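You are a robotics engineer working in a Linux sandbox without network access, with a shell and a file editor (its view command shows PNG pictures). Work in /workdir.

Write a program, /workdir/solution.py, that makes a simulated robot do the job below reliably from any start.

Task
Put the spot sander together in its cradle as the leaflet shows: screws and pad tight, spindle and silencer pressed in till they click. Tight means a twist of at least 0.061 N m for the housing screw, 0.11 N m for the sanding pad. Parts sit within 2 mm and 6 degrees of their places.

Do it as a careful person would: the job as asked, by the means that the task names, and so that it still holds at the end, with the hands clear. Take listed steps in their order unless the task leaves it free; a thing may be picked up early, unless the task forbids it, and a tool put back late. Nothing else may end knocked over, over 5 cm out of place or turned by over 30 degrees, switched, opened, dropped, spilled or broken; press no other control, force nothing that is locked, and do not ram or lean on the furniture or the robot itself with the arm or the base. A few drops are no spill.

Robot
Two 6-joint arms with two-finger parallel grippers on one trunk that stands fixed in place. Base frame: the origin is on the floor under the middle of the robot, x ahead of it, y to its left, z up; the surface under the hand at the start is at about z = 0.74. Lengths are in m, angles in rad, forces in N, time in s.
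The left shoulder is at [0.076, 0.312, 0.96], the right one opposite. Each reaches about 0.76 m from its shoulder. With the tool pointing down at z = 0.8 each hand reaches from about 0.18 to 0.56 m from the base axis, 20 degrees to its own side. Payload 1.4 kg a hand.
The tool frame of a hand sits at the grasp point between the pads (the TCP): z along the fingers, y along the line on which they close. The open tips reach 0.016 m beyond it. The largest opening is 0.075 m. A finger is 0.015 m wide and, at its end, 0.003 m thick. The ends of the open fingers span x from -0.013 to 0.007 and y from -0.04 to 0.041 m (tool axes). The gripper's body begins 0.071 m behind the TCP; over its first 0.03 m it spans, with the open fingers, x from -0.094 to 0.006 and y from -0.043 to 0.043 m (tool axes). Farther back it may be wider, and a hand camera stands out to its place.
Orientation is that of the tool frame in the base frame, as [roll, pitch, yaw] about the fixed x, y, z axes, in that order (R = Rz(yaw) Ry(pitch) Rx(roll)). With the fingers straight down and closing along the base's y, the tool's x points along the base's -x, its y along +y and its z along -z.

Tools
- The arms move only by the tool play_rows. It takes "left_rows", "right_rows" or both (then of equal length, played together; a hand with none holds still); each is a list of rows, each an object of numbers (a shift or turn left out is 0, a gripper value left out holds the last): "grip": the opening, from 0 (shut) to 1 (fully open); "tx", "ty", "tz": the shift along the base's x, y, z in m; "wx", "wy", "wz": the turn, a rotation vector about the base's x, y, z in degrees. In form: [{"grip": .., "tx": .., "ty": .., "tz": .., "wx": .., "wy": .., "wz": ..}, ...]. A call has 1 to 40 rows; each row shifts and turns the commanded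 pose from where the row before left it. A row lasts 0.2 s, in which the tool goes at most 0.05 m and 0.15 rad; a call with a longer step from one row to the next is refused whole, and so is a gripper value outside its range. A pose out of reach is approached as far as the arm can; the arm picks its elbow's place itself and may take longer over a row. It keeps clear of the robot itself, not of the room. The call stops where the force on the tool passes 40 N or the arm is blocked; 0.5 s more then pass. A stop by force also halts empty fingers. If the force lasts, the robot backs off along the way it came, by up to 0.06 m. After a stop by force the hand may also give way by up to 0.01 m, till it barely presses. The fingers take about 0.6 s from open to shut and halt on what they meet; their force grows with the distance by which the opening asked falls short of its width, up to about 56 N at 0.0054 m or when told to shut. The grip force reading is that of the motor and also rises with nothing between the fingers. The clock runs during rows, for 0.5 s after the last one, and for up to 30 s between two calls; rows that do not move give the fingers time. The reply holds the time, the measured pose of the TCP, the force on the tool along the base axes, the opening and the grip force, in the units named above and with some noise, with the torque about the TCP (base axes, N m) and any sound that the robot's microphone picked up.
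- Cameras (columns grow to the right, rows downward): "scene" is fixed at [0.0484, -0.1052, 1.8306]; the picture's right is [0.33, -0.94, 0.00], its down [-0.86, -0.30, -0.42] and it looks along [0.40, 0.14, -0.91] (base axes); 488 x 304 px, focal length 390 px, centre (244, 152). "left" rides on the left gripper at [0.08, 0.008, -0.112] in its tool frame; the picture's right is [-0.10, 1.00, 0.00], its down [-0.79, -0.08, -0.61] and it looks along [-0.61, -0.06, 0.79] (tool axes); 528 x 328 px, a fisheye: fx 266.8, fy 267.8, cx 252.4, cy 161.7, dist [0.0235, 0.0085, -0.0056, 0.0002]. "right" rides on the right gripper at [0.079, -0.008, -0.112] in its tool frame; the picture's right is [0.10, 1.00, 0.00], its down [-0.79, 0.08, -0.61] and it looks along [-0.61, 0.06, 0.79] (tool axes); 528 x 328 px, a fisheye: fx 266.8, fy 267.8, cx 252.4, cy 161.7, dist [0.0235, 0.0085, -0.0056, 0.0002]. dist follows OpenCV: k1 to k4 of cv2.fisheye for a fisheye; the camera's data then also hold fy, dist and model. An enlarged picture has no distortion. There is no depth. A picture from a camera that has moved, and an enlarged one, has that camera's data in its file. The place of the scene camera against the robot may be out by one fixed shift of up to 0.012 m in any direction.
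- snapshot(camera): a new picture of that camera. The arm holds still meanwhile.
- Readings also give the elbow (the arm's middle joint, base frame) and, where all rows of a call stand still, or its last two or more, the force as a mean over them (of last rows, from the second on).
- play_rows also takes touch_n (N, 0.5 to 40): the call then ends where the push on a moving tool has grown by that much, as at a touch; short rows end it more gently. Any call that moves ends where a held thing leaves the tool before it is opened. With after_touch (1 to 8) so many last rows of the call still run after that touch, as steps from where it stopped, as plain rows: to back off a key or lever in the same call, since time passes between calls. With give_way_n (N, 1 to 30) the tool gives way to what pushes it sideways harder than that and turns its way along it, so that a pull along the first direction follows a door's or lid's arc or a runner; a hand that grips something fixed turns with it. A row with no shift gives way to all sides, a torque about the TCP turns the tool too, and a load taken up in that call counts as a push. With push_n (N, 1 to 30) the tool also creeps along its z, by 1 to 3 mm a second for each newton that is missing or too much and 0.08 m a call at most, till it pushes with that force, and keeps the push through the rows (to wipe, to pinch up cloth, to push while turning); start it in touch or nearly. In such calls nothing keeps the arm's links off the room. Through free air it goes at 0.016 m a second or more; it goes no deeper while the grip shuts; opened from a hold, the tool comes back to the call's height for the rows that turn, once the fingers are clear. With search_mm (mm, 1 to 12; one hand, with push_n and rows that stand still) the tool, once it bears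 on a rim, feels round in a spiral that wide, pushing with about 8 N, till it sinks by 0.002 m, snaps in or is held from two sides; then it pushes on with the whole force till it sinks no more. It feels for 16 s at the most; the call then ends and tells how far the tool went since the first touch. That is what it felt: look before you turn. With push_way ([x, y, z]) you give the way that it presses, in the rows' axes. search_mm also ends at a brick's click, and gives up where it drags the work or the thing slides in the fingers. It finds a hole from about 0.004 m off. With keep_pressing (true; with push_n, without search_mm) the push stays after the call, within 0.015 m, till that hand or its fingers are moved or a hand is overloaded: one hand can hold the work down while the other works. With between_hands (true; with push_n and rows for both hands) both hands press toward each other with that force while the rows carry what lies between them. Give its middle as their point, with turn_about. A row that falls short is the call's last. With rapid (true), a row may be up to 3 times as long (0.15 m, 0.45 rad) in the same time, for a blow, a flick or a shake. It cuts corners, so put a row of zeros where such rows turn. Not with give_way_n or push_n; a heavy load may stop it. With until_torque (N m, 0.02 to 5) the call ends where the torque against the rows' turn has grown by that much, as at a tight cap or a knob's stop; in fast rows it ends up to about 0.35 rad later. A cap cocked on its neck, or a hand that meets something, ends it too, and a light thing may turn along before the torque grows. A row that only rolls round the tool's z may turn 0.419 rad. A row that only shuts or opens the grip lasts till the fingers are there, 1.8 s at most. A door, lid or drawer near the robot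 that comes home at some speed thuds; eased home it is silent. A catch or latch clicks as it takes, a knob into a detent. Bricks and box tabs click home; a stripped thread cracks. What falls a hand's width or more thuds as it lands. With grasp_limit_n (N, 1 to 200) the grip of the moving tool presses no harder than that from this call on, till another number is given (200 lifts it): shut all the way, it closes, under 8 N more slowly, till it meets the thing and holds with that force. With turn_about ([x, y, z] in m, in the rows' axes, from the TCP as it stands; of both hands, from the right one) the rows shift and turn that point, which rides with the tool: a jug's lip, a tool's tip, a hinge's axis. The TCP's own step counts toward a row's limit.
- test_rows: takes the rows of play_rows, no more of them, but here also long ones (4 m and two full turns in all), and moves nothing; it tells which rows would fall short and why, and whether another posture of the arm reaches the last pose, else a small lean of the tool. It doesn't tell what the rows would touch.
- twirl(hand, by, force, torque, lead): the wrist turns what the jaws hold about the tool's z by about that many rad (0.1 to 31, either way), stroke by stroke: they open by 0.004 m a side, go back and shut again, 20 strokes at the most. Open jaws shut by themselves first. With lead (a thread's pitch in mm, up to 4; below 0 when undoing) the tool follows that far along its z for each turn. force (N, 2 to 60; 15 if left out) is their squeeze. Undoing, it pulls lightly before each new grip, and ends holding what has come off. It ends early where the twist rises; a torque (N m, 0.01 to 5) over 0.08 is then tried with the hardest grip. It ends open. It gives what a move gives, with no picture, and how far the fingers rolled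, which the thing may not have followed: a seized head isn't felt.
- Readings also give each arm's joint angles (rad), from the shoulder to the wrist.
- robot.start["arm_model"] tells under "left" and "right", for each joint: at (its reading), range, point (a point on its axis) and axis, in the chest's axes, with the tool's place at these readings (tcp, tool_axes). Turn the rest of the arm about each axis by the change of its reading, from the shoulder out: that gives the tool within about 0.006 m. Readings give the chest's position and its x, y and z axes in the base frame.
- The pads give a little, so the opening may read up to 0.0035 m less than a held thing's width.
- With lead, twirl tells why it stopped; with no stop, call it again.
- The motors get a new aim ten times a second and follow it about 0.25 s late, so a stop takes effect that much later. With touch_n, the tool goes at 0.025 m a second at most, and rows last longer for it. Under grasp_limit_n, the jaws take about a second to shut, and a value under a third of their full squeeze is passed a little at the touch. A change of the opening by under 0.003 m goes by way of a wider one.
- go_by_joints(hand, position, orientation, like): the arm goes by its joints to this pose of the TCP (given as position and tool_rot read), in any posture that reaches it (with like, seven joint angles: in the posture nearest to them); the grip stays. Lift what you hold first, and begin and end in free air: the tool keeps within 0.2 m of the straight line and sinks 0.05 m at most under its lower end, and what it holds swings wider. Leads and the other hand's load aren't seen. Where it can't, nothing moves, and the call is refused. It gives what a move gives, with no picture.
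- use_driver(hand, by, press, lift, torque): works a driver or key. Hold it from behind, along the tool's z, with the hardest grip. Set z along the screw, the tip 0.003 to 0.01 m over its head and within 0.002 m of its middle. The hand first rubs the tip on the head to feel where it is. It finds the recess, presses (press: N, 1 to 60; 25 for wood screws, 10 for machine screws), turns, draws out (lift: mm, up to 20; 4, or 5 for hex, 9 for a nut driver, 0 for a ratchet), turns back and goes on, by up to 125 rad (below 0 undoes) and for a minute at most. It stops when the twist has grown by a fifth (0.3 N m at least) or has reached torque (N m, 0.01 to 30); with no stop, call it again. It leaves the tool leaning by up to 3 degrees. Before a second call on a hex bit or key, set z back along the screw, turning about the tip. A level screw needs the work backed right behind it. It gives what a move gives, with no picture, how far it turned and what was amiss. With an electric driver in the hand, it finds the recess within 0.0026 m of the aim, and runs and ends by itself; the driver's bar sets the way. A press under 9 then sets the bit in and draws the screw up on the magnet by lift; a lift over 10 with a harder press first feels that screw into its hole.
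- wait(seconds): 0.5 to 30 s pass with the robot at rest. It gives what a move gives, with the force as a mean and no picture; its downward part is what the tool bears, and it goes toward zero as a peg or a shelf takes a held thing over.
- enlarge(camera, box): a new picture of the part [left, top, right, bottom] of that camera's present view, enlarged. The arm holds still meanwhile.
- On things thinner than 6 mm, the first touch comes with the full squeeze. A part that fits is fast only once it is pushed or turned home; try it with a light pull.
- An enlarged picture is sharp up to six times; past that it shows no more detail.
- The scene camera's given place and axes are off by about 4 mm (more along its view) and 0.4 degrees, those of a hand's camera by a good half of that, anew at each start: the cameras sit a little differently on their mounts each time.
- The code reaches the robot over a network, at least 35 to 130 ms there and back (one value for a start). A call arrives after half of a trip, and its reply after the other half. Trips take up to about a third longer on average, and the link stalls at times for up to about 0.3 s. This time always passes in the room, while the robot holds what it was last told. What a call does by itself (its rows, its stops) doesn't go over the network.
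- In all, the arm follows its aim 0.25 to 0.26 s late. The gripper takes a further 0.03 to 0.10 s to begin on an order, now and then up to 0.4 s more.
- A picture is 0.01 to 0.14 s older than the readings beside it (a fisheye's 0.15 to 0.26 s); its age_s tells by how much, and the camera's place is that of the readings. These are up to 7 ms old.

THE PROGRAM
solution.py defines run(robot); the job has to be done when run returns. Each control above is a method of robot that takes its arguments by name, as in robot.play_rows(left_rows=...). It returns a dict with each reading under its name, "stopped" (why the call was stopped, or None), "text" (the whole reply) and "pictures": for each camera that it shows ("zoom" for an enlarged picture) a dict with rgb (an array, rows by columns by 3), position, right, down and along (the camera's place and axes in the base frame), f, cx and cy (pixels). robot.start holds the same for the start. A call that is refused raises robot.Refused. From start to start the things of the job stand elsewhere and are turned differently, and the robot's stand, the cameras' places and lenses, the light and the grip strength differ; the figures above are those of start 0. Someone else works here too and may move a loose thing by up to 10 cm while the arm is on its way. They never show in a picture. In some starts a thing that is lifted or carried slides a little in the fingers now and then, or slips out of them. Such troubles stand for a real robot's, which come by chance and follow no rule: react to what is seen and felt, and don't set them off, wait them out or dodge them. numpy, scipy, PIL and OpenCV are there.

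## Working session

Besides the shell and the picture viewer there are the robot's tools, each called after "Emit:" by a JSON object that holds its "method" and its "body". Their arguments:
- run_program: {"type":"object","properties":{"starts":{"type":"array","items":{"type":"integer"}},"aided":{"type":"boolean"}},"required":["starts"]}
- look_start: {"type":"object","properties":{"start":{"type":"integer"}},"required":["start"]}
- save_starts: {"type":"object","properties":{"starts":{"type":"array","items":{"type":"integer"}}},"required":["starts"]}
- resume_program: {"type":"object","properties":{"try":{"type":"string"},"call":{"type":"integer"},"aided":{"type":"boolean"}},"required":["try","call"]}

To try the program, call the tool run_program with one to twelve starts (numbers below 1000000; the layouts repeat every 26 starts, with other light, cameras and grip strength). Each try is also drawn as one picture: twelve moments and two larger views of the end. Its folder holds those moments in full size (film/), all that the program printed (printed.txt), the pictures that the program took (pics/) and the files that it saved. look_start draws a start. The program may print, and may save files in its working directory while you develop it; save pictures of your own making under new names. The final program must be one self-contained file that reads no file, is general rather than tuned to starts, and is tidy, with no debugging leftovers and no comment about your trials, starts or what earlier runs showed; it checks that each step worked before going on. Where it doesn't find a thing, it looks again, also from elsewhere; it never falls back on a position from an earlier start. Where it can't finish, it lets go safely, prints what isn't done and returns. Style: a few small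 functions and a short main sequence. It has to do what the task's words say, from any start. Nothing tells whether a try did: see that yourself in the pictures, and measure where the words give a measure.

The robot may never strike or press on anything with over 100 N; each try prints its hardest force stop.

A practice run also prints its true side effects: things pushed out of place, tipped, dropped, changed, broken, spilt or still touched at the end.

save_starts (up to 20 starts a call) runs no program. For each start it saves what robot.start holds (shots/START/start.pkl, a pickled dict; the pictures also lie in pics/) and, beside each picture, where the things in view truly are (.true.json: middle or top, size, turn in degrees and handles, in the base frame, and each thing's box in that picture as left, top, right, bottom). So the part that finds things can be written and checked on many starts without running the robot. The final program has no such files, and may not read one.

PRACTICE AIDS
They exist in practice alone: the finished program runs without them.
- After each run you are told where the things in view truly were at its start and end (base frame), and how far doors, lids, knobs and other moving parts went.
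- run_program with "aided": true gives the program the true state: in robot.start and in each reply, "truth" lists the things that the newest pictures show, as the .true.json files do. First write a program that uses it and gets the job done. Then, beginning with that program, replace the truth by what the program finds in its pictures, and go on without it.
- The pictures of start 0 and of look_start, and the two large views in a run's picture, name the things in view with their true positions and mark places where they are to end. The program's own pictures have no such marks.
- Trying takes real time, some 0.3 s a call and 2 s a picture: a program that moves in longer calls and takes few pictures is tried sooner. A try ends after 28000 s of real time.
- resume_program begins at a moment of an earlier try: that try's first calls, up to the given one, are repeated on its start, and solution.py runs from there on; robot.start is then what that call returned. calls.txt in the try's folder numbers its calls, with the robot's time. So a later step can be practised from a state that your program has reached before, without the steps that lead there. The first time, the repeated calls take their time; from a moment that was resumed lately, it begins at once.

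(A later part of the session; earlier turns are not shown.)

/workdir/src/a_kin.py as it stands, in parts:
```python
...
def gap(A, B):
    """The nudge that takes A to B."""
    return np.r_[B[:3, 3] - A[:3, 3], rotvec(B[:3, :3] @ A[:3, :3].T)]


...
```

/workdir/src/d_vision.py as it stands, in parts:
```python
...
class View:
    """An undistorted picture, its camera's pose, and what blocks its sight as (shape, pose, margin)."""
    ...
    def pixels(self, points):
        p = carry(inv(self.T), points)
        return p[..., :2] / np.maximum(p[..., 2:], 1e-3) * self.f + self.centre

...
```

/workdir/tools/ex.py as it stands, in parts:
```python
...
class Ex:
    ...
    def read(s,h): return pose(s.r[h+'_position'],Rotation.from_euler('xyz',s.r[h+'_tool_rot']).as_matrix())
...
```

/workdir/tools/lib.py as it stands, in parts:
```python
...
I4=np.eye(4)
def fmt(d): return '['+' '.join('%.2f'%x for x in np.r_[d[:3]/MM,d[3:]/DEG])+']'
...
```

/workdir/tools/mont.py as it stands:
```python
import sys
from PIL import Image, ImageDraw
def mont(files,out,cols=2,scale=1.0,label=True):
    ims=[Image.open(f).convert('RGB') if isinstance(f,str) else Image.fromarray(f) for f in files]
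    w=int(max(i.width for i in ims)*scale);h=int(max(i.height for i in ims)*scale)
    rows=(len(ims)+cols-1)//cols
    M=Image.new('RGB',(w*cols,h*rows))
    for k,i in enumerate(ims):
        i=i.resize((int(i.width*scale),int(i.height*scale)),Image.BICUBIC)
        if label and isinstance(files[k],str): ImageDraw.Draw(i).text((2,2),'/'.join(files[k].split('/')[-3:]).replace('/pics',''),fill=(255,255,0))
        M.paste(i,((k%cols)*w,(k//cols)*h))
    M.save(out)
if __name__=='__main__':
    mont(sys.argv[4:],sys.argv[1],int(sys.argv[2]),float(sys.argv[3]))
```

```bash
cd /workdir; echo "=== 8"; cut -c1-170 runs/018_start8/log.txt | tail -n +2
```

```text
=== 8
18 ##### bronze plate left ease 0.83 lean 24.0
20    located [4.4 -9.5 0.0 0.0 0.0 -1.5]
24    width 55.4 in hand err [-0.5 0.0 0.1 -0.1 0.1 -0.1]
26    held 0.81 [0.4 -0.2 0.6 -0.1 0.0 0.1]
26    seat ease 0.74 heading -32.15 lean 24.19
30    miss out -1.39 across -3.69 z -0.1 [-0.12  0.52 -0.19] False [ 1.  6.  5. -7.  1.  3.]
32    miss out -1.27 across -0.22 z -1.2 [ 0.54 -0.25  0.27] True [  3.  10.  -0.   2. -16.   2.]
34    miss out -0.96 across 0.38 z 0.1 [ 0.65 -0.43  0.01] True [  3.   9.   3.   3. -18.   0.]
36    miss out -0.47 across 1.51 z -0.8 [ 0.72 -0.45  0.4 ] True [  3.   5.   9.   1. -17.  -0.]
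38    miss out -1.31 across 0.39 z -2.7 [ 0.42 -0.24  0.19] True [  2.   5.  11.   0. -13.  -1.]
40    miss out 1.67 across -0.10 z 5.4 [ 0.31 -0.08  0.02] True [ 2.  1. 25. -9. -9. -1.]
42    down 0.03 out 0.45 across -0.07 in by 1.2 [0.55 0.24 0.09]
44    down 0 out -0.38 across 0.23 in by 7.4 [ 0.5  -0.19  0.37]
46    home 0.03 out -0.24 across 0.29 height 1.9 [ 0.7  -0.19  0.01]
48    home 0 out -0.59 across -0.00 height 0.1 [ 0.73  0.02 -0.47]
51    result 0.95 169 [-0.1 0.0 -0.0 0.0 -0.0 0.4]
51 == saved bronze real 152 sim 77.8
51 ##### rotor left ease 1.01 lean 24.0
53    located [-4.1 -6.4 -0.0 0.0 0.0 -0.9]
57    width 31.1 in hand err [0.0 -0.0 -1.4 -0.1 0.2 -0.2]
59    held 0.78 [0.2 0.1 0.3 -0.4 0.4 0.6]
59    seat ease 0.83 heading -4.58 lean 24.52
63    miss out -1.25 across -3.18 z 1.6 [ 0.03  0.19 -0.11] False [-2. 10. -2. -2. -3.  2.]
65    miss out -0.57 across -0.30 z -1.3 [-0.18 -0.12  0.16] False [-4.  8. -5.  7.  1. -3.]
67    down 0.03 out 1.86 across -0.30 in by -0.2 [-0.37  0.01  0.12]
69    down 0 out -4.27 across 3.55 in by -0.2 [ 1.16  0.64 -0.1 ]
71    miss out -0.92 across 1.47 z -1.5 [0.01 0.25 0.14] True [-4. -0. 13. -8.  0. -2.]
73    miss out 0.11 across -0.11 z -0.9 [-0.53  0.33  0.05] True [-4. -1. 17. -9.  6.  1.]
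75    down 0.03 out 0.67 across -0.01 in by 1.9 [-0.32  0.51  0.04]
77    home 0.03 out 0.60 across -0.02 height 0.1 [-0.27  0.51  0.12]
80    result 0.92 308 [-0.2 0.2 -0.1 0.1 -0.2 -0.0]
80    TRUE slotted rotor [-1. -0. 55.] -17.0 0
80 == saved rotor real 240 sim 119.6
80 ##### cylinder left ease 0.94 lean 24.0
82    located [0.4 -4.2 -0.0 0.0 -0.0 -0.6]
86    width 55.0 in hand err [-1.0 -0.0 -0.4 -0.0 -0.0 -0.1]
88    held 0.78 [-1.2 0.2 -0.8 -0.2 0.2 0.1]
88    seat ease 0.84 heading -7.29 lean 24.2
92    miss out -0.29 across -1.53 z 5.1 [-0.21 -0.11  0.13] False [-2.  7.  4. -2. -5.  1.]
94    miss out -1.64 across 1.22 z -6.3 [0.62 0.19 0.13] True [ -2.  -3.   6.  -1. -10.  -2.]
96    miss out 0.63 across 0.43 z 2.3 [0.18 0.   0.03] True [-3.  1. 12. -6. -6. -2.]
98    miss out -0.86 across -0.10 z -3.2 [0.08 0.21 0.11] True [-3.  5. -0.  3. -4. -1.]
100    miss out 0.28 across 0.69 z 0.6 [-0.04 -0.07 -0.06] True [-2.  7.  4. -1. -5. -1.]
102    miss out 1.24 across 1.02 z 2.7 [-0.08 -0.05  0.05] True [-3.  6.  6. -4. -3.  0.]
104    down 0.03 out -0.25 across 0.27 in by 2.9 [-0.02  0.38  0.01]
106    home 0.03 out -0.70 across -0.08 height 0.5 [-0.24  0.02 -0.  ]
109    result 0.94 227 [-0.0 -0.2 0.1 -0.0 0.1 0.0]
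109    TRUE motor cylinder [ 0. -1. 56.] -89.0 0
109 == saved cylinder real 341 sim 159.8
109 ##### vane left ease 0.8 lean 24.0
111    in rack 0.86 [-0.0 -0.0 -0.0 -0.1 -0.0 -0.1] [59.4 237.0 -0.0 0.0 -0.0 -0.2]
111    located [-0.8 -3.0 -0.0 -0.0 -0.0 -0.3]
114    width 2.1 in hand err [-1.8 0.0 -2.2 -0.0 -0.1 -0.0]
116    held 0.8 [-0.3 -0.0 -0.7 0.1 0.0 -0.0]
116    seat ease 0.87 heading -52.79 lean 23.91
120    miss out 0.61 across -0.14 z 1.7 [-0.24 -0.05  0.03] False [-4.  7.  4. -1. -2.  1.]
122    down 0.03 out -0.16 across -0.03 in by 1.1 [0.01 0.29 0.06]
124    see VANE 0.0 0 [0.0 0.0 0.0 0.0 0.0 0.0]
124    down 0 out 0.81 across 1.01 in by 6.8 [ 0.02 -0.22 -0.13]
126    see VANE 0.0 0 [0.0 0.0 0.0 0.0 0.0 0.0]
126    home 0.03 out 0.82 across 0.99 height 12.8 [-0.03 -0.26 -0.1 ]
128    see VANE 0.0 0 [-0.0 -0.0 0.0 0.0 0.0 0.0]
128    home 0 out -1.32 across 0.87 height 11.5 [ 0.12  0.18 -0.  ]
128    rotor off -0.03 turn 0.03 [-1.0 -0.2 44.0 0.0 0.0 -16.8]
131    see VANE 0.0 0 [0.0 -0.0 0.0 0.0 0.0 0.0]
131    result 0.0 0 [0.0 -0.0 0.0 0.0 0.0 0.0]
131    TRUE rotor vane [-8. 10. 56.] -53.0 0
131 == saved vane real 447 sim 194.1
131 ##### vane left ease 0.74 lean 30.0
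133    in rack 0.79 [-0.0 -0.0 -0.0 -0.1 -0.0 0.0] [59.7 237.2 -0.0 0.1 -0.0 -0.3]
133    located [0.3 0.1 -0.0 -0.0 -0.0 -0.0]
137    width 2.1 in hand err [-2.1 0.0 -1.2 -0.0 -0.2 -0.0]
139    held 0.84 [0.2 -0.0 0.3 0.0 0.1 -0.0]
139    seat ease 0.81 heading -16.8 lean 29.88
141    see CRADLE 0.57 1043 [1.0 1.2 -0.3 -0.3 0.2 -1.0]
143    see CRADLE 0.58 982 [-2.1 -1.7 -0.4 -0.4 0.4 -0.7]
143    miss out 1.02 across -2.07 z 0.8 [-0.28  0.16 -0.42] False [-2.  4.  8. -4. -4. -1.]
145    see CRADLE 0.58 1001 [0.3 -0.5 -0.2 -0.3 0.2 -0.4]
145    miss out -1.94 across -0.69 z -3.6 [-0.14  0.36 -0.07] True [  0.   6.  -1.  -2. -10.   3.]
147    see CRADLE 0.59 974 [-0.1 0.3 0.4 -0.2 0.2 -0.3]
147    miss out 1.22 across 1.07 z 4.6 [-0.04 -0.2   0.23] True [ -0.   3.  12.  -9. -10.   2.]
149    see CRADLE 0.58 988 [-0.1 -0.1 -0.3 -0.2 0.2 -0.3]
149    miss out 0.77 across 1.16 z 1.6 [-0.18  0.03  0.11] True [-1.  4.  3. -1. -6.  0.]
151    see CRADLE 0.58 1010 [0.6 0.4 -0.2 -0.2 0.1 -0.2]
151    miss out -0.74 across 1.20 z -1.7 [-0.16  0.26  0.17] True [-1.  5. -4.  3. -1. -1.]
153    see CRADLE 0.58 993 [0.1 -0.2 0.4 -0.1 0.1 -0.2]
153    miss out 0.26 across 0.04 z -0.2 [-0.42  0.28 -0.33] True [-2.  6. -0.  1.  3. -3.]
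155    see CRADLE 0.58 971 [-0.4 0.2 0.1 -0.1 0.2 -0.3]
155    down 0.03 out -0.40 across -0.15 in by 1.9 [-0.14  0.73 -0.35]
157    see CRADLE 0.59 956 [0.4 -0.4 -0.4 -0.2 0.1 -0.2]
157    see VANE 0.0 0 [0.0 -0.0 -0.0 0.0 0.0 0.0]
157    home 0.03 out 0.27 across -0.16 height 11.3 [-0.29  0.47 -0.34]
157    rotor off -0.03 turn 0.03 [-1.0 -0.2 44.0 0.0 0.0 -16.8]
160    see VANE 0.0 0 [-0.0 0.0 0.0 0.0 0.0 0.0]
160    result 0.0 0 [-0.0 0.0 0.0 0.0 0.0 0.0]
160    TRUE rotor vane [12. -3. 56.] -12.0 0
160    TRUE rotor vane [-8. 10. 56.] -52.0 0
160 == saved vane real 526 sim 232.2
160 ##### vane left ease 0.74 lean 30.0
162    in rack 0.77 [-0.0 0.0 -0.0 -0.0 -0.0 0.2] [59.3 236.8 -0.0 0.1 -0.0 -0.4]
162    located [-0.5 -0.4 -0.0 -0.0 -0.0 0.1]
164    width 1.9 in hand err [-0.7 0.0 0.7 -0.0 -0.2 -0.0]
166    held 0.88 [-0.1 -0.1 -0.3 -0.0 -0.0 0.0]
166    seat ease 0.74 heading 19.21 lean 29.83
168    see CRADLE 0.57 965 [0.1 0.3 0.7 -0.6 0.0 -0.5]
170    see CRADLE 0.53 942 [-1.8 -1.5 -0.1 -0.3 0.3 0.3]
170    miss out 1.18 across -1.23 z 5.3 [-0.36 -0.19  0.28] False [-2.  6.  8. -9. -5.  0.]
172    see CRADLE 0.57 995 [0.1 0.2 -0.3 -0.3 0.0 -0.6]
172    miss out -2.29 across 2.16 z -4.0 [ 0.27  0.06 -0.63] True [-1.  3. -8.  3. -6. -1.]
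174    see CRADLE 0.54 982 [0.1 0.0 0.3 -0.3 0.1 0.4]
174    miss out -0.14 across 0.77 z 0.1 [-0.07  0.25  0.75] True [ -1.  -5.  19. -15.  -1.   4.]
176    see CRADLE 0.55 980 [0.5 0.5 -0.1 -0.2 -0.1 -0.5]
176    miss out 0.03 across 0.54 z 0.2 [-0.29 -0.01 -0.47] True [-2.  4.  1.  0.  2. -2.]
178    see CRADLE 0.54 951 [-0.4 -1.0 0.3 -0.2 0.2 0.3]
178    miss out 2.35 across -0.85 z 4.4 [-0.87  0.14  0.4 ] True [-3. -1. 10. -7.  3. -0.]
180    see CRADLE 0.54 981 [0.1 0.2 -0.3 -0.1 -0.0 -0.5]
180    miss out -0.78 across 0.63 z -0.3 [-0.23  0.14 -0.68] True [-2.  2. -5.  4.  3. -4.]
182    see CRADLE 0.55 935 [-0.3 0.2 0.1 -0.1 0.0 -0.0]
182    down 0.03 out 0.99 across 0.30 in by 1.0 [-0.29  0.23 -0.19]
184    down 0 out -0.22 across 1.72 in by 3.6 [ 0.4  -0.11 -0.57]
186    home 0.03 out -0.81 across 1.68 height 13.2 [ 0.39 -0.06 -0.66]
188    see VANE 0.0 0 [0.0 -0.0 0.0 0.0 0.0 0.0]
188    home 0 out -0.09 across 0.86 height 8.9 [ 0.25 -0.03 -0.68]
188    rotor off -0.03 turn 0.03 [-1.0 -0.2 44.0 0.0 0.0 -16.8]
191    see VANE 0.0 0 [0.0 0.0 0.0 0.0 0.0 0.0]
191    result 0.0 0 [0.0 0.0 0.0 0.0 0.0 0.0]
191    TRUE rotor vane [-13.  -4.  56.] 19.0 0
191    TRUE rotor vane [12. -3. 56.] -15.0 0
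191    TRUE rotor vane [-9. 10. 56.] -51.0 0
191 == saved vane real 634 sim 279.3
191 ##### vane left ease 0.69 lean 36.0
193    in rack 0.78 [-0.0 -0.0 -0.0 -0.0 -0.0 0.1] [59.0 236.9 -0.0 0.1 -0.0 -0.4]
193    located [-0.3 0.1 0.0 -0.0 -0.0 0.0]
196    width 2.1 in hand err [-0.4 0.0 -0.9 -0.0 0.1 -0.0]
198    held 0.81 [0.1 -0.4 0.1 0.2 0.2 -0.0]
198    seat ease 0.7 heading -88.68 lean 36.21
202    miss out 0.14 across -0.90 z 0.9 [-0.16 -0.02 -0.02] False [ -2.   6.  10. -13.  -8.  -1.]
204    miss out -0.32 across 0.51 z 1.0 [0.24 0.06 0.38] True [ -2.   5.   9. -12. -11.   0.]
206    miss out -1.94 across 0.90 z -2.2 [0.16 0.24 0.24] True [-2.  5.  5. -8. -8. -2.]
208    miss out -0.43 across 1.20 z -1.0 [0.02 0.11 0.22] True [ -2.   1.  15. -12.  -5.  -4.]
210    miss out 1.37 across 0.63 z 4.5 [-0.22 -0.12 -0.08] True [ -3.   1.  17. -13.  -2.  -5.]
212    miss out -0.21 across 0.05 z -0.9 [-0.24  0.3   0.18] True [-5.  0.  8. -6. -1. -4.]
214    down 0.03 out 0.06 across -0.07 in by 3.6 [-0.2   0.27  0.08]
216    home 0.03 out 0.04 across -0.01 height 10.5 [-0.17  0.29  0.05]
216    rotor off -0.03 turn 36.03 [-1.0 -0.2 44.0 0.0 0.0 -16.8]
218    see VANE 0.0 0 [0.0 0.0 0.0 0.0 0.0 0.0]
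218    after turn [0.3 2.9 -9.6 0.3 0.5 0.0]
218    rotor off 36.0 turn -0.0 [-1.0 -0.2 44.0 0.0 0.0 19.2]
221    see VANE 0.0 0 [0.0 0.0 0.0 0.0 0.0 0.0]
221    result 0.0 0 [0.0 0.0 0.0 0.0 0.0 0.0]
221    TRUE rotor vane [  6. -13.  56.] -59.0 0
221    TRUE rotor vane [-10. -10.  56.] 43.0 0
221    TRUE rotor vane [13.  3. 56.] 6.0 0
221    TRUE rotor vane [-13.   6.  56.] -29.0 0
221 == saved vane real 723 sim 317.9
221 ##### vane left ease 0.75 lean 30.0
223    in rack 0.77 [-0.1 0.0 -0.0 0.0 -0.0 -0.0] [58.2 236.4 -0.0 0.1 -0.0 -0.4]
223    located [-0.8 -0.5 0.0 0.0 -0.0 -0.1]
226    width 2.1 in hand err [-0.2 0.0 -0.2 -0.0 0.2 -0.0]
228    held 0.81 [0.1 -0.7 -0.0 0.2 0.2 -0.1]
228    seat ease 0.75 heading -88.71 lean 30.44
232    miss out -0.62 across -1.12 z 2.7 [-0.21  0.09 -0.17] False [ -3.   7.   9. -12.  -4.  -2.]
234    miss out -0.37 across 0.58 z -1.5 [ 0.11 -0.06  0.16] True [-2.  1. 11. -9. -7. -0.]
236    miss out -0.66 across 1.00 z 0.1 [0.06 0.18 0.32] True [ -3.   0.  17. -14.  -4.  -2.]
238    miss out 0.29 across 0.71 z 2.0 [-0.21  0.06 -0.35] True [ -3.  -1.  17. -13.  -1.  -5.]
240    miss out 0.85 across 1.87 z -1.5 [0.04 0.11 0.16] True [-3. -0. 11. -6.  1. -1.]
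242    miss out -0.45 across 0.72 z -2.3 [-0.33  0.26 -0.03] True [-4.  5.  4. -2.  6. -2.]
244    down 0.03 out 0.82 across 0.79 in by -0.3 [-0.24  0.37 -0.06]
246    down 0 out -2.55 across 2.97 in by -0.4 [ 0.69  0.55 -0.02]
248    miss out 1.79 across -0.40 z 3.0 [-0.77  0.02 -0.07] True [-4.  4.  8. -7.  9. -2.]
250    miss out -0.15 across -0.87 z 0.1 [-0.7   0.37 -0.11] True [-4.  4.  6. -7.  9. -3.]
252    miss out 0.80 across -0.42 z 3.5 [-0.84  0.07 -0.12] True [-3.  2. 10. -8.  8. -3.]
254    miss out 0.00 across -0.16 z 0.5 [-0.48  0.43 -0.09] True [ -4.  -0.  12. -12.   8.  -3.]
256    down 0.03 out -1.20 across -0.10 in by 0.1 [-0.21  0.81 -0.11]
258    down 0 out 0.70 across 0.16 in by 5.4 [-0.15  0.16 -0.15]
260    home 0.03 out -0.15 across 0.15 height 10.0 [-0.13  0.13 -0.14]
260    rotor off 36.0 turn 36.0 [-1.0 -0.2 44.0 0.0 0.0 19.2]
262    see VANE 0.0 0 [-0.0 -0.0 0.0 0.0 0.0 0.0]
262    after turn [0.3 0.1 -8.8 -0.3 0.6 -0.7]
262    rotor off 72.0 turn 0.0 [-1.0 -0.2 44.0 0.0 0.0 55.2]
265    see VANE 0.0 0 [0.0 0.0 0.0 0.0 0.0 0.0]
265    result 0.0 0 [0.0 0.0 0.0 0.0 0.0 0.0]
265    TRUE rotor vane [-9. 11. 56.] -53.0 0
265    TRUE rotor vane [14. -4. 56.] -22.0 0
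265    TRUE rotor vane [  0. -16.  56.] 84.0 0
265    TRUE rotor vane [ 6. 11. 56.] 52.0 0
265    TRUE rotor vane [-15.  -5.  56.] 15.0 0
265 == saved vane real 869 sim 380.7
265 END real 869 cpu 25 sim 380.7
```

```bash
cd /workdir; echo "=== 19"; cut -c1-170 runs/018_start19/log.txt | tail -n +2 | grep -v "^  \|^$"; ls runs/018_start4 runs/018_start6 runs/018_start0 | grep -v "^s_" | tr '\n' ' '
```

```text
=== 19
18 ##### bearing left ease 0.85 lean 36.0
20    located [1.5 -8.8 -0.0 0.0 -0.0 -0.1]
23    width 26.5 in hand err [0.2 0.0 0.1 -0.0 0.1 -0.0]
25    held 0.64 [0.5 -0.2 0.2 -0.2 0.0 0.2]
25    seat ease 0.69 heading -16.03 lean 36.13
29    miss out 0.09 across -2.51 z 0.6 [ 0.04  0.24 -0.33] False [-2.  6.  1. -2.  2. -2.]
31    miss out -0.15 across 0.69 z -0.4 [ 0.25 -0.46  0.16] True [-0.  4.  4. -1. -9.  0.]
33    miss out -0.35 across 1.12 z -0.8 [ 0.46 -0.2   0.36] True [ -0.   4.   4.  -2. -10.   0.]
35    miss out 0.55 across 0.42 z 0.0 [ 0.03 -0.34 -0.06] True [-1.  7. -1.  2. -6. -0.]
37    miss out -0.25 across -0.00 z 0.8 [-0.05 -0.06  0.13] True [-1.  5.  3. -3. -4.  0.]
39    down 0.03 out -0.52 across 0.07 in by 0.8 [ 0.23 -0.    0.15]
41    down 0 out -0.91 across -0.80 in by 2.0 [0.18 0.09 0.41]
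43    home 0.03 out -1.79 across -1.05 height 0.7 [0.39 0.16 0.53]
46    result 0.83 214 [0.0 -0.3 0.1 0.1 0.5 -0.0]
46    TRUE ball bearing [ 0. -1. 39.] -9.0 0
46 == saved bearing real 113 sim 68.2
46 ##### bronze plate left ease 0.88 lean 36.0
48    located [3.8 -8.2 0.0 0.0 0.0 -0.4]
51    width 55.6 in hand err [0.8 -0.0 0.5 0.1 0.2 0.1]
53    held 0.82 [-0.4 -0.1 -0.1 0.1 0.2 0.3]
53    seat ease 0.68 heading -30.86 lean 36.38
57    miss out -3.43 across -2.46 z -4.3 [ 0.65  0.87 -0.24] False [-1.  9. -1. -0. -2. -0.]
59    miss out -0.52 across 0.27 z -0.1 [0.18 0.05 0.49] True [ -0.  13.   1.   8. -12.  -0.]
61    down 0.03 out -0.28 across 0.23 in by 3.4 [ 0.21 -0.11  0.39]
63    home 0.03 out -0.53 across 0.24 height -0.3 [0.36 0.12 0.31]
66    result 0.92 165 [-0.3 -0.1 -0.1 0.0 -0.1 -0.2]
66 == saved bronze real 180 sim 96.0
66 ##### rotor right ease 1.15 lean 12.0
69    located [3.4 -2.3 0.1 0.1 0.1 -1.0]
72    width 31.3 in hand err [-0.5 -0.0 -1.0 0.0 -0.0 0.1]
74    held 0.67 [-0.3 -0.0 -1.3 -0.2 0.5 0.0]
74    seat ease 0.82 heading 14.21 lean 12.5
78    miss out -0.42 across -1.72 z -0.2 [-0.36  0.34 -0.44] False [-1.  2.  6. -6. -1. -1.]
80    miss out -0.22 across 0.89 z 0.1 [0.05 0.45 0.16] True [ 1.  4.  8. -9. -9.  2.]
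82    miss out -0.82 across 0.49 z 0.1 [-0.16  0.43 -0.03] True [ 0.  6.  4. -6. -6.  0.]
84    miss out -0.51 across 0.66 z -0.2 [-0.01  0.17  0.05] True [-0.  9. -2.  1. -4. -0.]
86    miss out -0.08 across -0.10 z -0.4 [-0.22  0.09  0.17] True [-1. 10. -3.  3. -2. -1.]
88    down 0.03 out -0.17 across 0.11 in by 2.1 [ 0.07 -0.43  0.06]
90    home 0.03 out -0.14 across 0.13 height -0.0 [ 0.08 -0.43  0.11]
93    result 0.82 380 [-0.0 -0.1 0.2 0.1 -0.6 -0.1]
93    TRUE slotted rotor [ 0. -1. 55.] 127.0 0
93 == saved rotor real 269 sim 134.4
93 ##### cylinder left ease 0.97 lean 30.0
96    located [2.2 -12.3 -0.0 0.0 -0.0 -1.7]
99    width 55.6 in hand err [-1.0 0.0 -0.6 0.0 -0.1 0.0]
101    held 0.84 [-0.5 0.0 -0.2 -0.1 0.2 0.1]
101    seat ease 0.81 heading -27.47 lean 30.04
105    miss out -2.75 across -3.40 z 0.6 [ 0.14  0.47 -0.34] False [-1.  7.  4. -7. -1.  0.]
107    miss out 1.32 across 0.48 z 1.1 [ 0.09 -0.56  0.34] True [  0.  -2.  16.  -5. -14.   2.]
109    miss out -0.07 across 1.17 z 0.6 [ 0.29 -0.27 -0.03] True [  0.  -1.  11.  -3. -14.   1.]
111    miss out 0.45 across 0.72 z 1.5 [ 0.15 -0.13  0.1 ] True [ -0.  -0.  10.  -3. -10.   1.]
113    miss out -0.43 across 0.44 z -0.0 [0.14 0.08 0.24] True [-1.  2.  1.  3. -8.  2.]
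115    miss out -0.92 across 0.59 z -4.3 [ 0.2   0.08 -0.13] True [-0.  4. -3.  7. -6.  1.]
117    down 0.03 out -0.11 across 0.31 in by 4.2 [ 0.24 -0.02 -0.12]
119    home 0.03 out -0.53 across 0.07 height -0.1 [ 0.35 -0.1   0.08]
122    result 0.88 230 [-0.2 -0.1 -0.0 0.2 0.0 -0.3]
122    TRUE motor cylinder [-1. -1. 56.] -90.0 0
122 == saved cylinder real 357 sim 173.9
122 ##### grey plate right ease 0.44 lean 12.0
125    located [-0.4 6.3 0.0 -0.0 0.0 1.5]
128    width 54.3 in hand err [1.0 -0.0 0.2 -0.0 0.1 -0.1]
130    see GREY_PLATE 0.55 284 [-0.1 -0.5 1.9 0.9 0.8 -0.8]
130    held 0.55 [-0.8 -0.3 -1.8 0.4 1.2 0.7]
130    seat ease 0.35 heading -66.81 lean 13.27
134    miss out -2.22 across -2.56 z -1.7 [-0.26  0.57 -0.45] False [-0.  8. -3. -0. -0. -1.]
136    miss out -0.41 across 0.93 z -0.9 [-0.06  0.25  0.21] False [-2. 11. -1. -0. -4.  1.]
138    miss out 0.08 across 1.13 z 1.9 [-0.07  0.01 -0.04] True [-3. 14. -0.  1. -2. -3.]
140    miss out -0.25 across 0.78 z -0.4 [-0.17 -0.05  0.16] True [-2. 13. -3.  2. -0. -2.]
142    miss out -0.20 across 0.12 z 0.3 [-0.31 -0.25 -0.15] True [-3. 12. -1.  1.  1. -4.]
144    down 0.03 out 0.19 across -0.01 in by 4.0 [-0.35 -0.11 -0.25]
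146    home 0.03 out 0.22 across -0.01 height 0.1 [-0.19 -0.02 -0.26]
149    result 0.85 273 [-0.2 -0.0 0.1 -0.1 0.3 -0.0]
149 == saved grey real 429 sim 209.7
149 ##### bearing right ease 1.12 lean 12.0
151    located [2.0 0.2 -0.0 -0.0 0.0 0.6]
153    width 26.2 in hand err [-1.0 -0.0 -0.5 -0.0 -0.3 -0.1]
155    held 0.68 [0.2 0.0 0.3 0.2 0.1 -0.1]
155    seat ease 1.0 heading 20.46 lean 11.81
159    miss out -2.35 across -2.22 z -0.9 [-0.08  0.05 -0.7 ] False [-2.  5. -0. -7. -2. -4.]
161    miss out -0.20 across -0.19 z 0.0 [0.04 0.28 0.06] False [-3.  2.  8. -8. -3.  4.]
163    down 0.03 out -0.96 across 0.40 in by 2.1 [ 0.07  0.64 -0.04]
165    home 0.03 out -1.05 across 0.40 height 2.9 [-0.02  0.73 -0.05]
168    result 0.76 260 [0.2 -0.1 -0.1 -0.3 0.8 -0.0]
168    TRUE ball bearing [ 0. -1. 39.] -9.0 0
168    TRUE ball bearing [-1. -1. 73.] 39.0 0
168 == saved bearing real 473 sim 235.6
168 ##### housing right ease 1.07 lean 12.0
170    located [3.5 6.8 0.1 -0.2 0.2 1.1]
174    width 34.3 in hand err [0.9 0.0 -0.0 0.0 0.0 0.1]
176    held 0.85 [0.6 0.0 -0.7 -0.1 0.3 0.1]
176    seat ease 0.89 heading -43.22 lean 12.33
180    miss out -1.02 across -1.95 z -1.6 [-0.1   0.25 -0.18] False [ 0.  5.  3. -4. -4.  1.]
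182    miss out -0.34 across 0.52 z 0.0 [0.23 0.03 0.06] True [  2.   8.   5.  -5. -10.   3.]
184    miss out 0.36 across 1.09 z -0.0 [ 0.3   0.11 -0.01] True [ 2.  6.  7. -6. -9.  2.]
186    miss out 0.35 across 0.89 z 1.2 [0.25 0.13 0.29] True [ 1.  7.  6. -6. -7.  2.]
188    miss out -0.40 across 0.54 z -0.3 [ 0.15  0.08 -0.04] True [ 1.  7.  2. -3. -5.  0.]
190    miss out 0.09 across -0.13 z -0.2 [ 0.07 -0.14 -0.17] True [ 1.  7.  3. -2. -4.  0.]
192    down 0.03 out 0.79 across -0.15 in by 5.2 [ 0.08  0.06 -0.14]
194    home 0.03 out 0.20 across -0.16 height 0.0 [ 0.03  0.12 -0.13]
197    result 0.87 324 [-0.2 0.0 0.0 0.0 0.3 0.1]
197    TRUE motor housing [-1. -1. 66.] -89.0 0
197 == saved housing real 557 sim 275.0
197 ##### spindle right ease 0.76 lean 54.0
199    see SPINDLE 0.23 230 [-6.6 7.1 7.4 1.6 0.9 5.1]
199 Traceback (most recent call last):
<run_path>.Trouble: the spindle is not where it was
199 END real 563 cpu 20 sim 279.3
runs/018_start0: calls.txt data.pkl film film.png log.txt o0002_fingers.jpg o0004_fingers.jpg o0006_CRADLE.jpg o0008_CRADLE.jpg o0010_CRADLE.jpg o0013_CRADLE.jpg o0015_CRADLE.jpg o0017_CRADLE.jpg o0057_SCREW_RACK.jpg o0063_SILENCER.jpg o0065_CRADLE.jpg o0065_SILENCER.jpg o0067_CRADLE.jpg o0067_SILENCER.jpg o0069_CRADLE.jpg o0069_SILENCER.jpg o0071_CRADLE.jpg o0071_SILENCER.jpg o0073_CRADLE.jpg o0073_SILENCER.jpg o0075_CRADLE.jpg o0075_SILENCER.jpg o0078_CRADLE.jpg o0078_SILENCER.jpg o0080_HOUSING.jpg pics printed.txt solution.py  runs/018_start4: calls.txt data.pkl film film.png log.txt o0002_fingers.jpg o0004_fingers.jpg o0006_CRADLE.jpg o0008_CRADLE.jpg o0010_CRADLE.jpg o0013_CRADLE.jpg o0015_CRADLE.jpg o0017_CRADLE.jpg o0020_HOUSING.jpg o0027_HOUSING.jpg o0029_CRADLE.jpg o0029_HOUSING.jpg o0031_CRADLE.jpg o0031_HOUSING.jpg o0033_CRADLE.jpg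 o0033_HOUSING.jpg o0035_CRADLE.jpg o0035_HOUSING.jpg o0037_CRADLE.jpg o0037_HOUSING.jpg o0039_CRADLE.jpg o0039_HOUSING.jpg o0041_CRADLE.jpg o0041_HOUSING.jpg o0043_CRADLE.jpg o0043_HOUSING.jpg o0045_CRADLE.jpg o0045_HOUSING.jpg o0048_CRADLE.jpg o0048_HOUSING.jpg o0050_SCREW_RACK.jpg o0056_SCREW.jpg o0058_CRADLE.jpg o0058_SCREW.jpg o0060_CRADLE.jpg o0060_SCREW.jpg o0062_CRADLE.jpg o0062_SCREW.jpg o0064_CRADLE.jpg o0064_SCREW.jpg o0066_CRADLE.jpg o0066_SCREW.jpg o0068_CRADLE.jpg o0068_SCREW.jpg o0070_CRADLE.jpg o0070_SCREW.jpg o0072_CRADLE.jpg o0072_SCREW.jpg o0074_CRADLE.jpg pics printed.txt solution.py  runs/018_start6: calls.txt data.pkl film film.png log.txt o0002_fingers.jpg o0004_fingers.jpg o0006_CRADLE.jpg o0008_CRADLE.jpg o0010_CRADLE.jpg o0013_CRADLE.jpg o0015_CRADLE.jpg o0017_CRADLE.jpg o0020_BEARING.jpg pics printed.txt solution.py 
```

```bash
cd /workdir; python3 tools/mont.py v/a.png 4 0.9 runs/018_start4/o0064_CRADLE.jpg runs/018_start4/o0070_CRADLE.jpg runs/018_start4/o0072_SCREW.jpg runs/018_start4/o0074_CRADLE.jpg runs/018_start6/o0020_BEARING.jpg runs/018_start0/o0080_HOUSING.jpg runs/018_start19/o0199_SPINDLE.jpg runs/018_start3/o0051_BEARING.jpg; cat runs/018_start4/calls.txt | tail -8; cat runs/018_start0/calls.txt | tail -12
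```

```text
67 108.4 s play_rows
68 108.6 s enlarge
69 110.7 s play_rows
70 111.0 s enlarge
71 113.9 s play_rows
72 114.1 s enlarge
73 117.2 s play_rows
74 117.4 s enlarge
76 114.5 s play_rows
77 116.3 s play_rows
78 116.3 s enlarge
79 122.3 s play_rows
80 122.4 s enlarge
81 123.5 s play_rows
82 125.4 s play_rows
83 127.4 s play_rows
84 129.3 s play_rows
85 131.3 s play_rows
86 133.2 s play_rows
87 135.0 s play_rows
```

View /workdir/v/a.png

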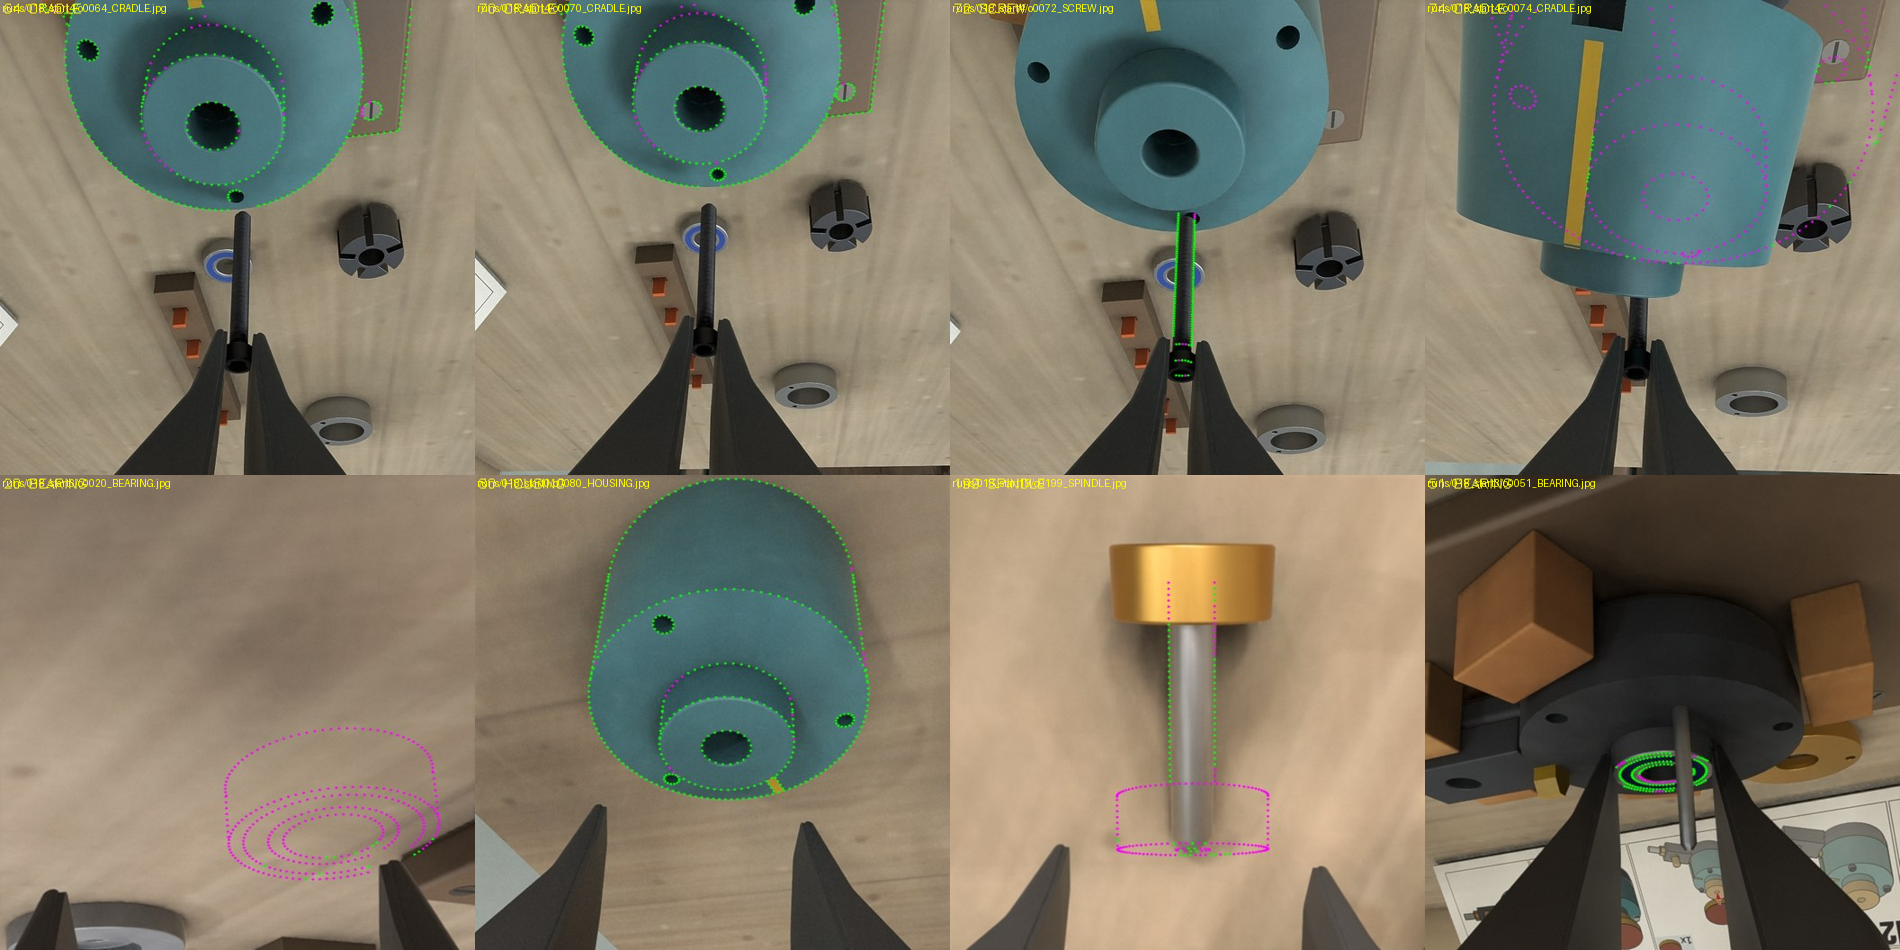

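```bash
cd /workdir; cat tools/lib.py; cat tools/pf2.py; python3 tools/mont.py v/a.png 4 0.7 runs/018_start6/o0006_CRADLE.jpg runs/018_start6/o0008_CRADLE.jpg runs/018_start6/o0010_CRADLE.jpg runs/018_start6/pics/*020* ; ls runs/018_start6/pics | head -30; cat shots/6/pics/*scene*.true.json | head -c 700
```

```text
import sys,pickle,glob,time,json
sys.path[:0]=['/workdir/tools']
from mont import mont
for f in sorted(glob.glob('/workdir/src/[a-y]_*.py')): exec(compile(open(f).read(),f,'exec'))
np.set_printoptions(precision=2,suppress=True,linewidth=200)
def draw(view,items,scale=1):
    im=cv2.resize(view.rgb,None,fx=scale,fy=scale,interpolation=cv2.INTER_CUBIC)
    for group,T in items:
        s=view.edges(group,T)
        if len(s)<1: continue
        uv,n,sg=view.project(s,T);o,c=view.nearest_edges(uv,n,sg,2)
        for p,oo in zip((uv+.5)*scale-.5,o):
            cv2.circle(im,(int(p[0]*16),int(p[1]*16)),14,(0,255,0) if abs(oo)<1 else (255,0,255),-1,cv2.LINE_AA,4)
    return im
def readpose(r,h): return pose(r[h+'_position'],Rotation.from_euler('xyz',r[h+'_tool_rot']).as_matrix())
I4=np.eye(4)
def fmt(d): return '['+' '.join('%.2f'%x for x in np.r_[d[:3]/MM,d[3:]/DEG])+']'
def bundle(make,par,items,iters=6,reach=(6,4,3,3,2,2),free=None):
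    """items: list of [view,T]; make(par)->group; refine par and T's"""
    names=[k for k in par if free is None or k in free]
    for it in range(iters):
        g=make(par);gs=[make({**par,k:par[k]+1e-3}) for k in names]
        H=np.eye(len(names))*.05;b=np.zeros(len(names))
        for item in items:
            v,T=item
            T=item[1]=fit([v],g,T,doubt(20,10),(reach[it],2,2)).T
            def allpts(g):
                out=[]
                for sh,at in g:
                    P,D,dk=sh.outline(carry(inv(T@at),v.T[:3,3]));out.append(np.stack([carry(at,P),D@at[:3,:3].T,dk@at[:3,:3].T],1))
                return np.vstack(out)
            S=allpts(g);X=carry(T,S[:,0])
            ok=v.inside(v.pixels(X),4)&~v.blocked(X,[(s,T@a,-.12*MM) for s,a in g]+v.blockers)
            uv,n,sg=v.project(S[ok],T);o,c=v.nearest_edges(uv,n,sg,reach[it])
            cols=[]
            for g2 in gs:
                S2=allpts(g2)
                cols.append(((v.pixels(carry(T,S2[ok,0]))-uv)*n).sum(1)/1e-3 if len(S2)==len(S) else np.zeros(ok.sum()))
            Jp=np.array(cols).T
            Jt=np.array([((v.pixels(carry(nudged(T,e*1e-6),S[ok,0]))-uv)*n).sum(1)/1e-6 for e in np.eye(6)]).T
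            w=c/(1+(o/(.6*reach[it]))**2)**2
            A=Jt.T@(Jt*w[:,None])+np.eye(6);B=Jt.T@(Jp*w[:,None]);Ai=np.linalg.inv(A)
            H+=Jp.T@(Jp*w[:,None])-B.T@Ai@B;b+=Jp.T@(w*o)-B.T@Ai@Jt.T@(w*o)
        d=np.linalg.solve(H,b)
        par={**par,**{k:par[k]+x for k,x in zip(names,d)}}
    sd=np.sqrt(np.diag(np.linalg.inv(H)))
    print(' '.join(f'{k}={par[k]:.2f}({s:.2f})' for k,s in zip(names,sd)))
    return par
exec(open('tools/lib.py').read())
def vr(p):
    s=Shape(2).box((p['w'],p['l']),0,p['h'],(60+p['x'],240+p['y']),edges='tsb')
    v=Shape(.8).box((p['vw'],p['vt']),0,p['vh'],edges='ts')
    return [(s,I4)]+[(v,flat(.06,.308-.034*k,.007)) for k in range(5)]
def sr(p):
    s=Shape(3).box((p['w'],p['y0']-p['y1']),0,p['h'],(-25+p['x'],(p['y0']+p['y1'])/2)).bore(p['hr'],0,p['h'],(-25,p['hy']),dark=1)
    sc=Shape(.8).disc(p['r'],30,50,rims=()).disc(p['R'],p['z'],p['Z'])
    si=Shape(1).disc(p['c'],10,p['cz'],rims=(1,)).disc(p['b'],p['cz'],p['bz'],rims=(1,))
    pr=Shape(3).box((p['pw'],p['p0']-p['p1']),0,p['ph'],(80+p['px'],(p['p0']+p['p1'])/2))
    pad=Shape(2).disc(p['pr'],p['pz'],p['pZ'])
    return [(s,I4),(pr,I4),(si,flat(-.025,-.302,.036)),(pad,flat(.08,-.245,.036))]+[(sc,flat(-.025,-.2-.032*k,.009)) for k in range(3)]
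def spindle(p): return [(Shape().disc(p['r'],7,p['z'],rims=()).disc(p['R'],p['z'],p['H']).bore(p['hr'],66,p['H'],(p['ex'],p['ey']),dark=1),I4)]
ims=[]
for tags,mk,par,fix in((('vrack','vane'),vr,dict(w=24.01,l=170.01,h=12.01,x=0,y=0,vw=7.6,vt=3.01,vh=19.01),('vh',)),
   (('srack','screw','sil','pad'),sr,dict(w=40.01,y0=-180.,y1=-405.01,h=46.01,x=0,hr=6.5,hy=-363,r=2.5,R=4.2,z=50.01,Z=55.01,c=8.,cz=14.01,b=7.,bz=29.01,pw=36.01,p0=-205.,p1=-365.01,ph=46.01,px=0,pr=31.,pz=16.01,pZ=27.01),('Z',))):
    items=[]
    for st in(0,10):
        for x in pickle.load(open(f'runs/005_start{st}/log.pkl','rb')):
            if x.get('tag') not in tags: continue
            v=View(x['pic']);g=mk(par);c=x['p']-[.51,.01,.74];g=[(s,flat(*-c)@a) for s,a in g];T=flat(*x['p']);best=None
            for dz in(-.012,0,.012):
                T1=shifted(T,dz*v.T[:3,2]);sh,sc=best_shift(v,g,T1,120);f=fit([v],g,swung(v,T1,sh),doubt(10,3),(14,10,8,5,3,2))
                if best is None or f.match>best.match: best=f
            items.append([v,best.T@flat(*-c),best.match])
    print(np.array([i[2] for i in items]))
    items=[i[:2] for i in items if i[2]>.25]
    p=bundle(mk,par,items,10,(14,12,10,8,6,4,3,3,2,2),free=[k for k in par if k not in fix])
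    print([round(float(fit([v],mk(p),T,doubt(10,5)).match),2) for v,T in items])
    ims+=[draw(items[i][0],[(mk(p),items[i][1])]) for i in((1,4) if mk==vr else (0,1,4,7,9,11))]
L=pickle.load(open(f'runs/005_start0/log.pkl','rb'))
ims.append([x for x in L if x.get('tag')=='sander spindle'][2]['pic']['rgb'])
mont(ims,'v/a.png',3,1.1)
000_left.json
000_left.png
000_right.json
000_right.png
000_scene.json
000_scene.png
002_zoom.json
002_zoom.png
004_zoom.json
004_zoom.png
007_zoom.json
007_zoom.png
009_zoom.json
009_zoom.png
012_zoom.json
012_zoom.png
016_zoom.json
016_zoom.png
018_zoom.json
018_zoom.png
021_zoom.json
021_zoom.png
025_zoom.json
025_zoom.png
{"time_s": 0.0, "things": [{"name": "ball bearing", "centre": [0.307, -0.05, 0.744], "size": [0.028, 0.028, 0.008], "yaw": 9.0, "tilt": 0, "foot_top_z": [0.74, 0.748], "box": [237, 179, 246, 188]}, {"name": "ball bearing", "centre": [0.369, 0.117, 0.744], "size": [0.028, 0.028, 0.008], "yaw": 178.0, "tilt": 0, "foot_top_z": [0.74, 0.748], "box": [182, 169, 191, 178]}, {"name": "bronze end plate", "centre": [0.62, 0.051, 0.744], "size": [0.056, 0.056, 0.008], "yaw": 0.0, "tilt": 0, "foot_top_z": [0.74, 0.748], "box": [186, 88, 203, 105]}, {"name": "slotted rotor", "centre": [0.599, -0.164, 0.751], "size": [0.032, 0.032, 0.022], "yaw": 111.0, "tilt": 0, "foot_top_z": [0.74, 0.762], "box": [255Traceback (most recent call last):
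  File "/workdir/tools/mont.py", line 14, in <module>
    mont(sys.argv[4:],sys.argv[1],int(sys.argv[2]),float(sys.argv[3]))
    ~~~~^^^^^^^^^^^^^^^^^^^^^^^^^^^^^^^^^^^^^^^^^^^^^^^^^^^^^^^^^^^^^^
  File "/workdir/tools/mont.py", line 4, in mont
    ims=[Image.open(f).convert('RGB') if isinstance(f,str) else Image.fromarray(f) for f in files]
         ~~~~~~~~~~^^^
    fp = builtins.open(filename, "rb")
FileNotFoundError: [Errno 2] No such file or directory: 'runs/018_start6/pics/*020*'
```

```bash
cd /workdir; python3 tools/mont.py v/a.png 4 0.7 runs/018_start6/o0006_CRADLE.jpg runs/018_start6/o0008_CRADLE.jpg runs/018_start6/o0010_CRADLE.jpg runs/018_start6/pics/000_scene.png; python3 - <<'E'
import pickle
exec(open('tools/lib.py').read())
st=pickle.load(open('runs/018_start6/s_0018_setup.pkl','rb'))
for a in st['arms']: print(a['model']['x'][:6]*1e3,a['model']['x'][30:]*1e3)
print(st['C'],[fmt(gap(I4,p['place'])) for p in st['parts'] if p['place'] is not None])
import json
for x in json.load(open('shots/6/pics/000_scene.true.json'))['things']: print(x['name'],x['centre'],x['box'])
E
```

```text
[ -6.46 -28.35  33.6  -58.08   8.91  17.21] [-529.8    85.45 -741.31   -3.96   -4.61    2.7 ]
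[ -0.64 -22.85  -1.15 -37.78   2.03   7.63] [-523.24   93.43 -741.76   -2.28    2.36   -0.13]
[ 0.51 -0.09  0.74] ['[-203.00 40.00 0.00 0.00 0.00 0.00]', '[-141.00 207.00 0.00 0.00 0.00 0.00]', '[110.00 141.00 0.00 0.00 0.00 90.00]', '[89.00 -74.00 0.00 0.00 0.00 111.00]', '[-65.00 257.00 0.00 0.00 0.00 117.00]', '[-111.00 -187.00 0.00 0.00 0.00 152.00]', '[-129.00 -444.00 0.00 0.00 0.00 14.00]', '[-212.69 -364.42 4.94 -31.80 71.42 40.55]']
ball bearing [0.307, -0.05, 0.744] [237, 179, 246, 188]
ball bearing [0.369, 0.117, 0.744] [182, 169, 191, 178]
bronze end plate [0.62, 0.051, 0.744] [186, 88, 203, 105]
slotted rotor [0.599, -0.164, 0.751] [255, 85, 265, 97]
motor cylinder [0.445, 0.167, 0.75] [158, 144, 176, 162]
grey end plate [0.399, -0.277, 0.744] [297, 135, 315, 152]
motor housing [0.381, -0.534, 0.768] [372, 120, 401, 146]Traceback (most recent call last):
  File "<stdin>", line 7, in <module>
KeyError: 'box'
```

View /workdir/v/a.png

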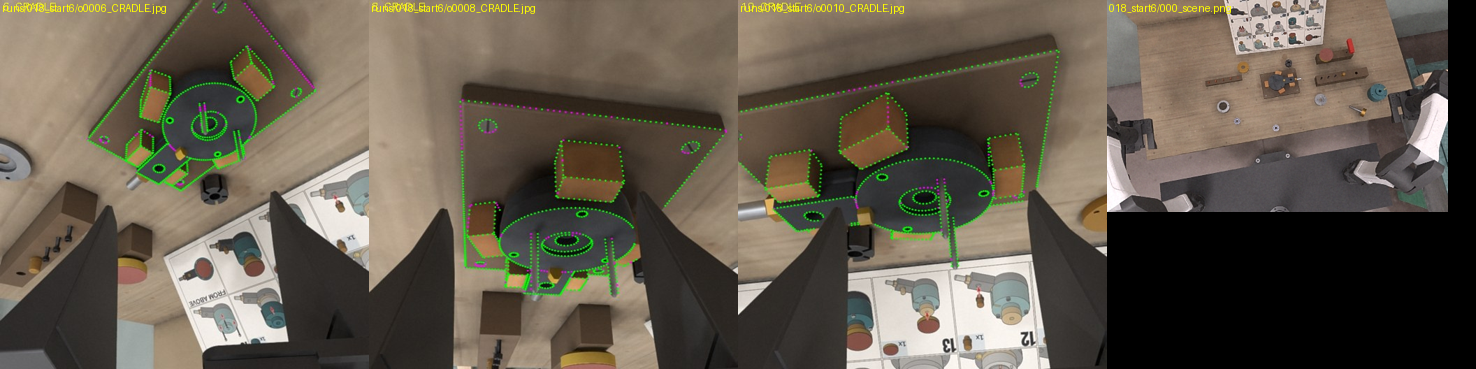

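```bash
cd /workdir; python3 - <<'E'
import pickle,json
exec(open('tools/lib.py').read())
from PIL import Image
j=json.load(open('runs/018_start6/pics/025_zoom.json'));print(j)
pic=dict(j,rgb=np.array(Image.open('runs/018_start6/pics/025_zoom.png').convert('RGB')))
v=View(pic)
for n,p in (('bearing',[.307,-.05,.744]),('b2',[.369,.117,.744]),('grey',[.399,-.277,.744]),('corner',[.45,-.02,.752]),('corner2',[.45,-.19,.752])): print(n,v.pixels(np.array(p)))
E
cat runs/018_start6/calls.txt | tail -5; python3 tools/mont.py v/a.png 3 1 runs/018_start6/pics/025_zoom.png runs/018_start6/film/*11* 2>&1 | tail -1; ls runs/018_start6/film
```

```text
{'position': [0.2621, 0.0509, 0.8382], 'right': [0.8723, 0.4878, 0.0344], 'down': [0.0907, -0.2303, 0.9689], 'along': [0.4806, -0.842, -0.2451], 'f': 1282.1, 'cx': 221.5, 'cy': 612.4, 'age_s': 0.179}
bearing [ 89.51 -20.72]
b2 [ 8556.   -5987.88]
grey [ 67.19 600.17]
corner [1167.63  236.12]
corner2 [398.13 567.01]
16 25.9 s play_rows
17 26.0 s enlarge
18 29.1 s play_rows
19 33.7 s play_rows
20 33.8 s enlarge
00_0s.png
01_8s.png
02_8s.png
03_14s.png
04_14s.png
05_21s.png
06_21s.png
07_26s.png
08_26s.png
09_34s.png
10_34s.png
11_34s.png
```

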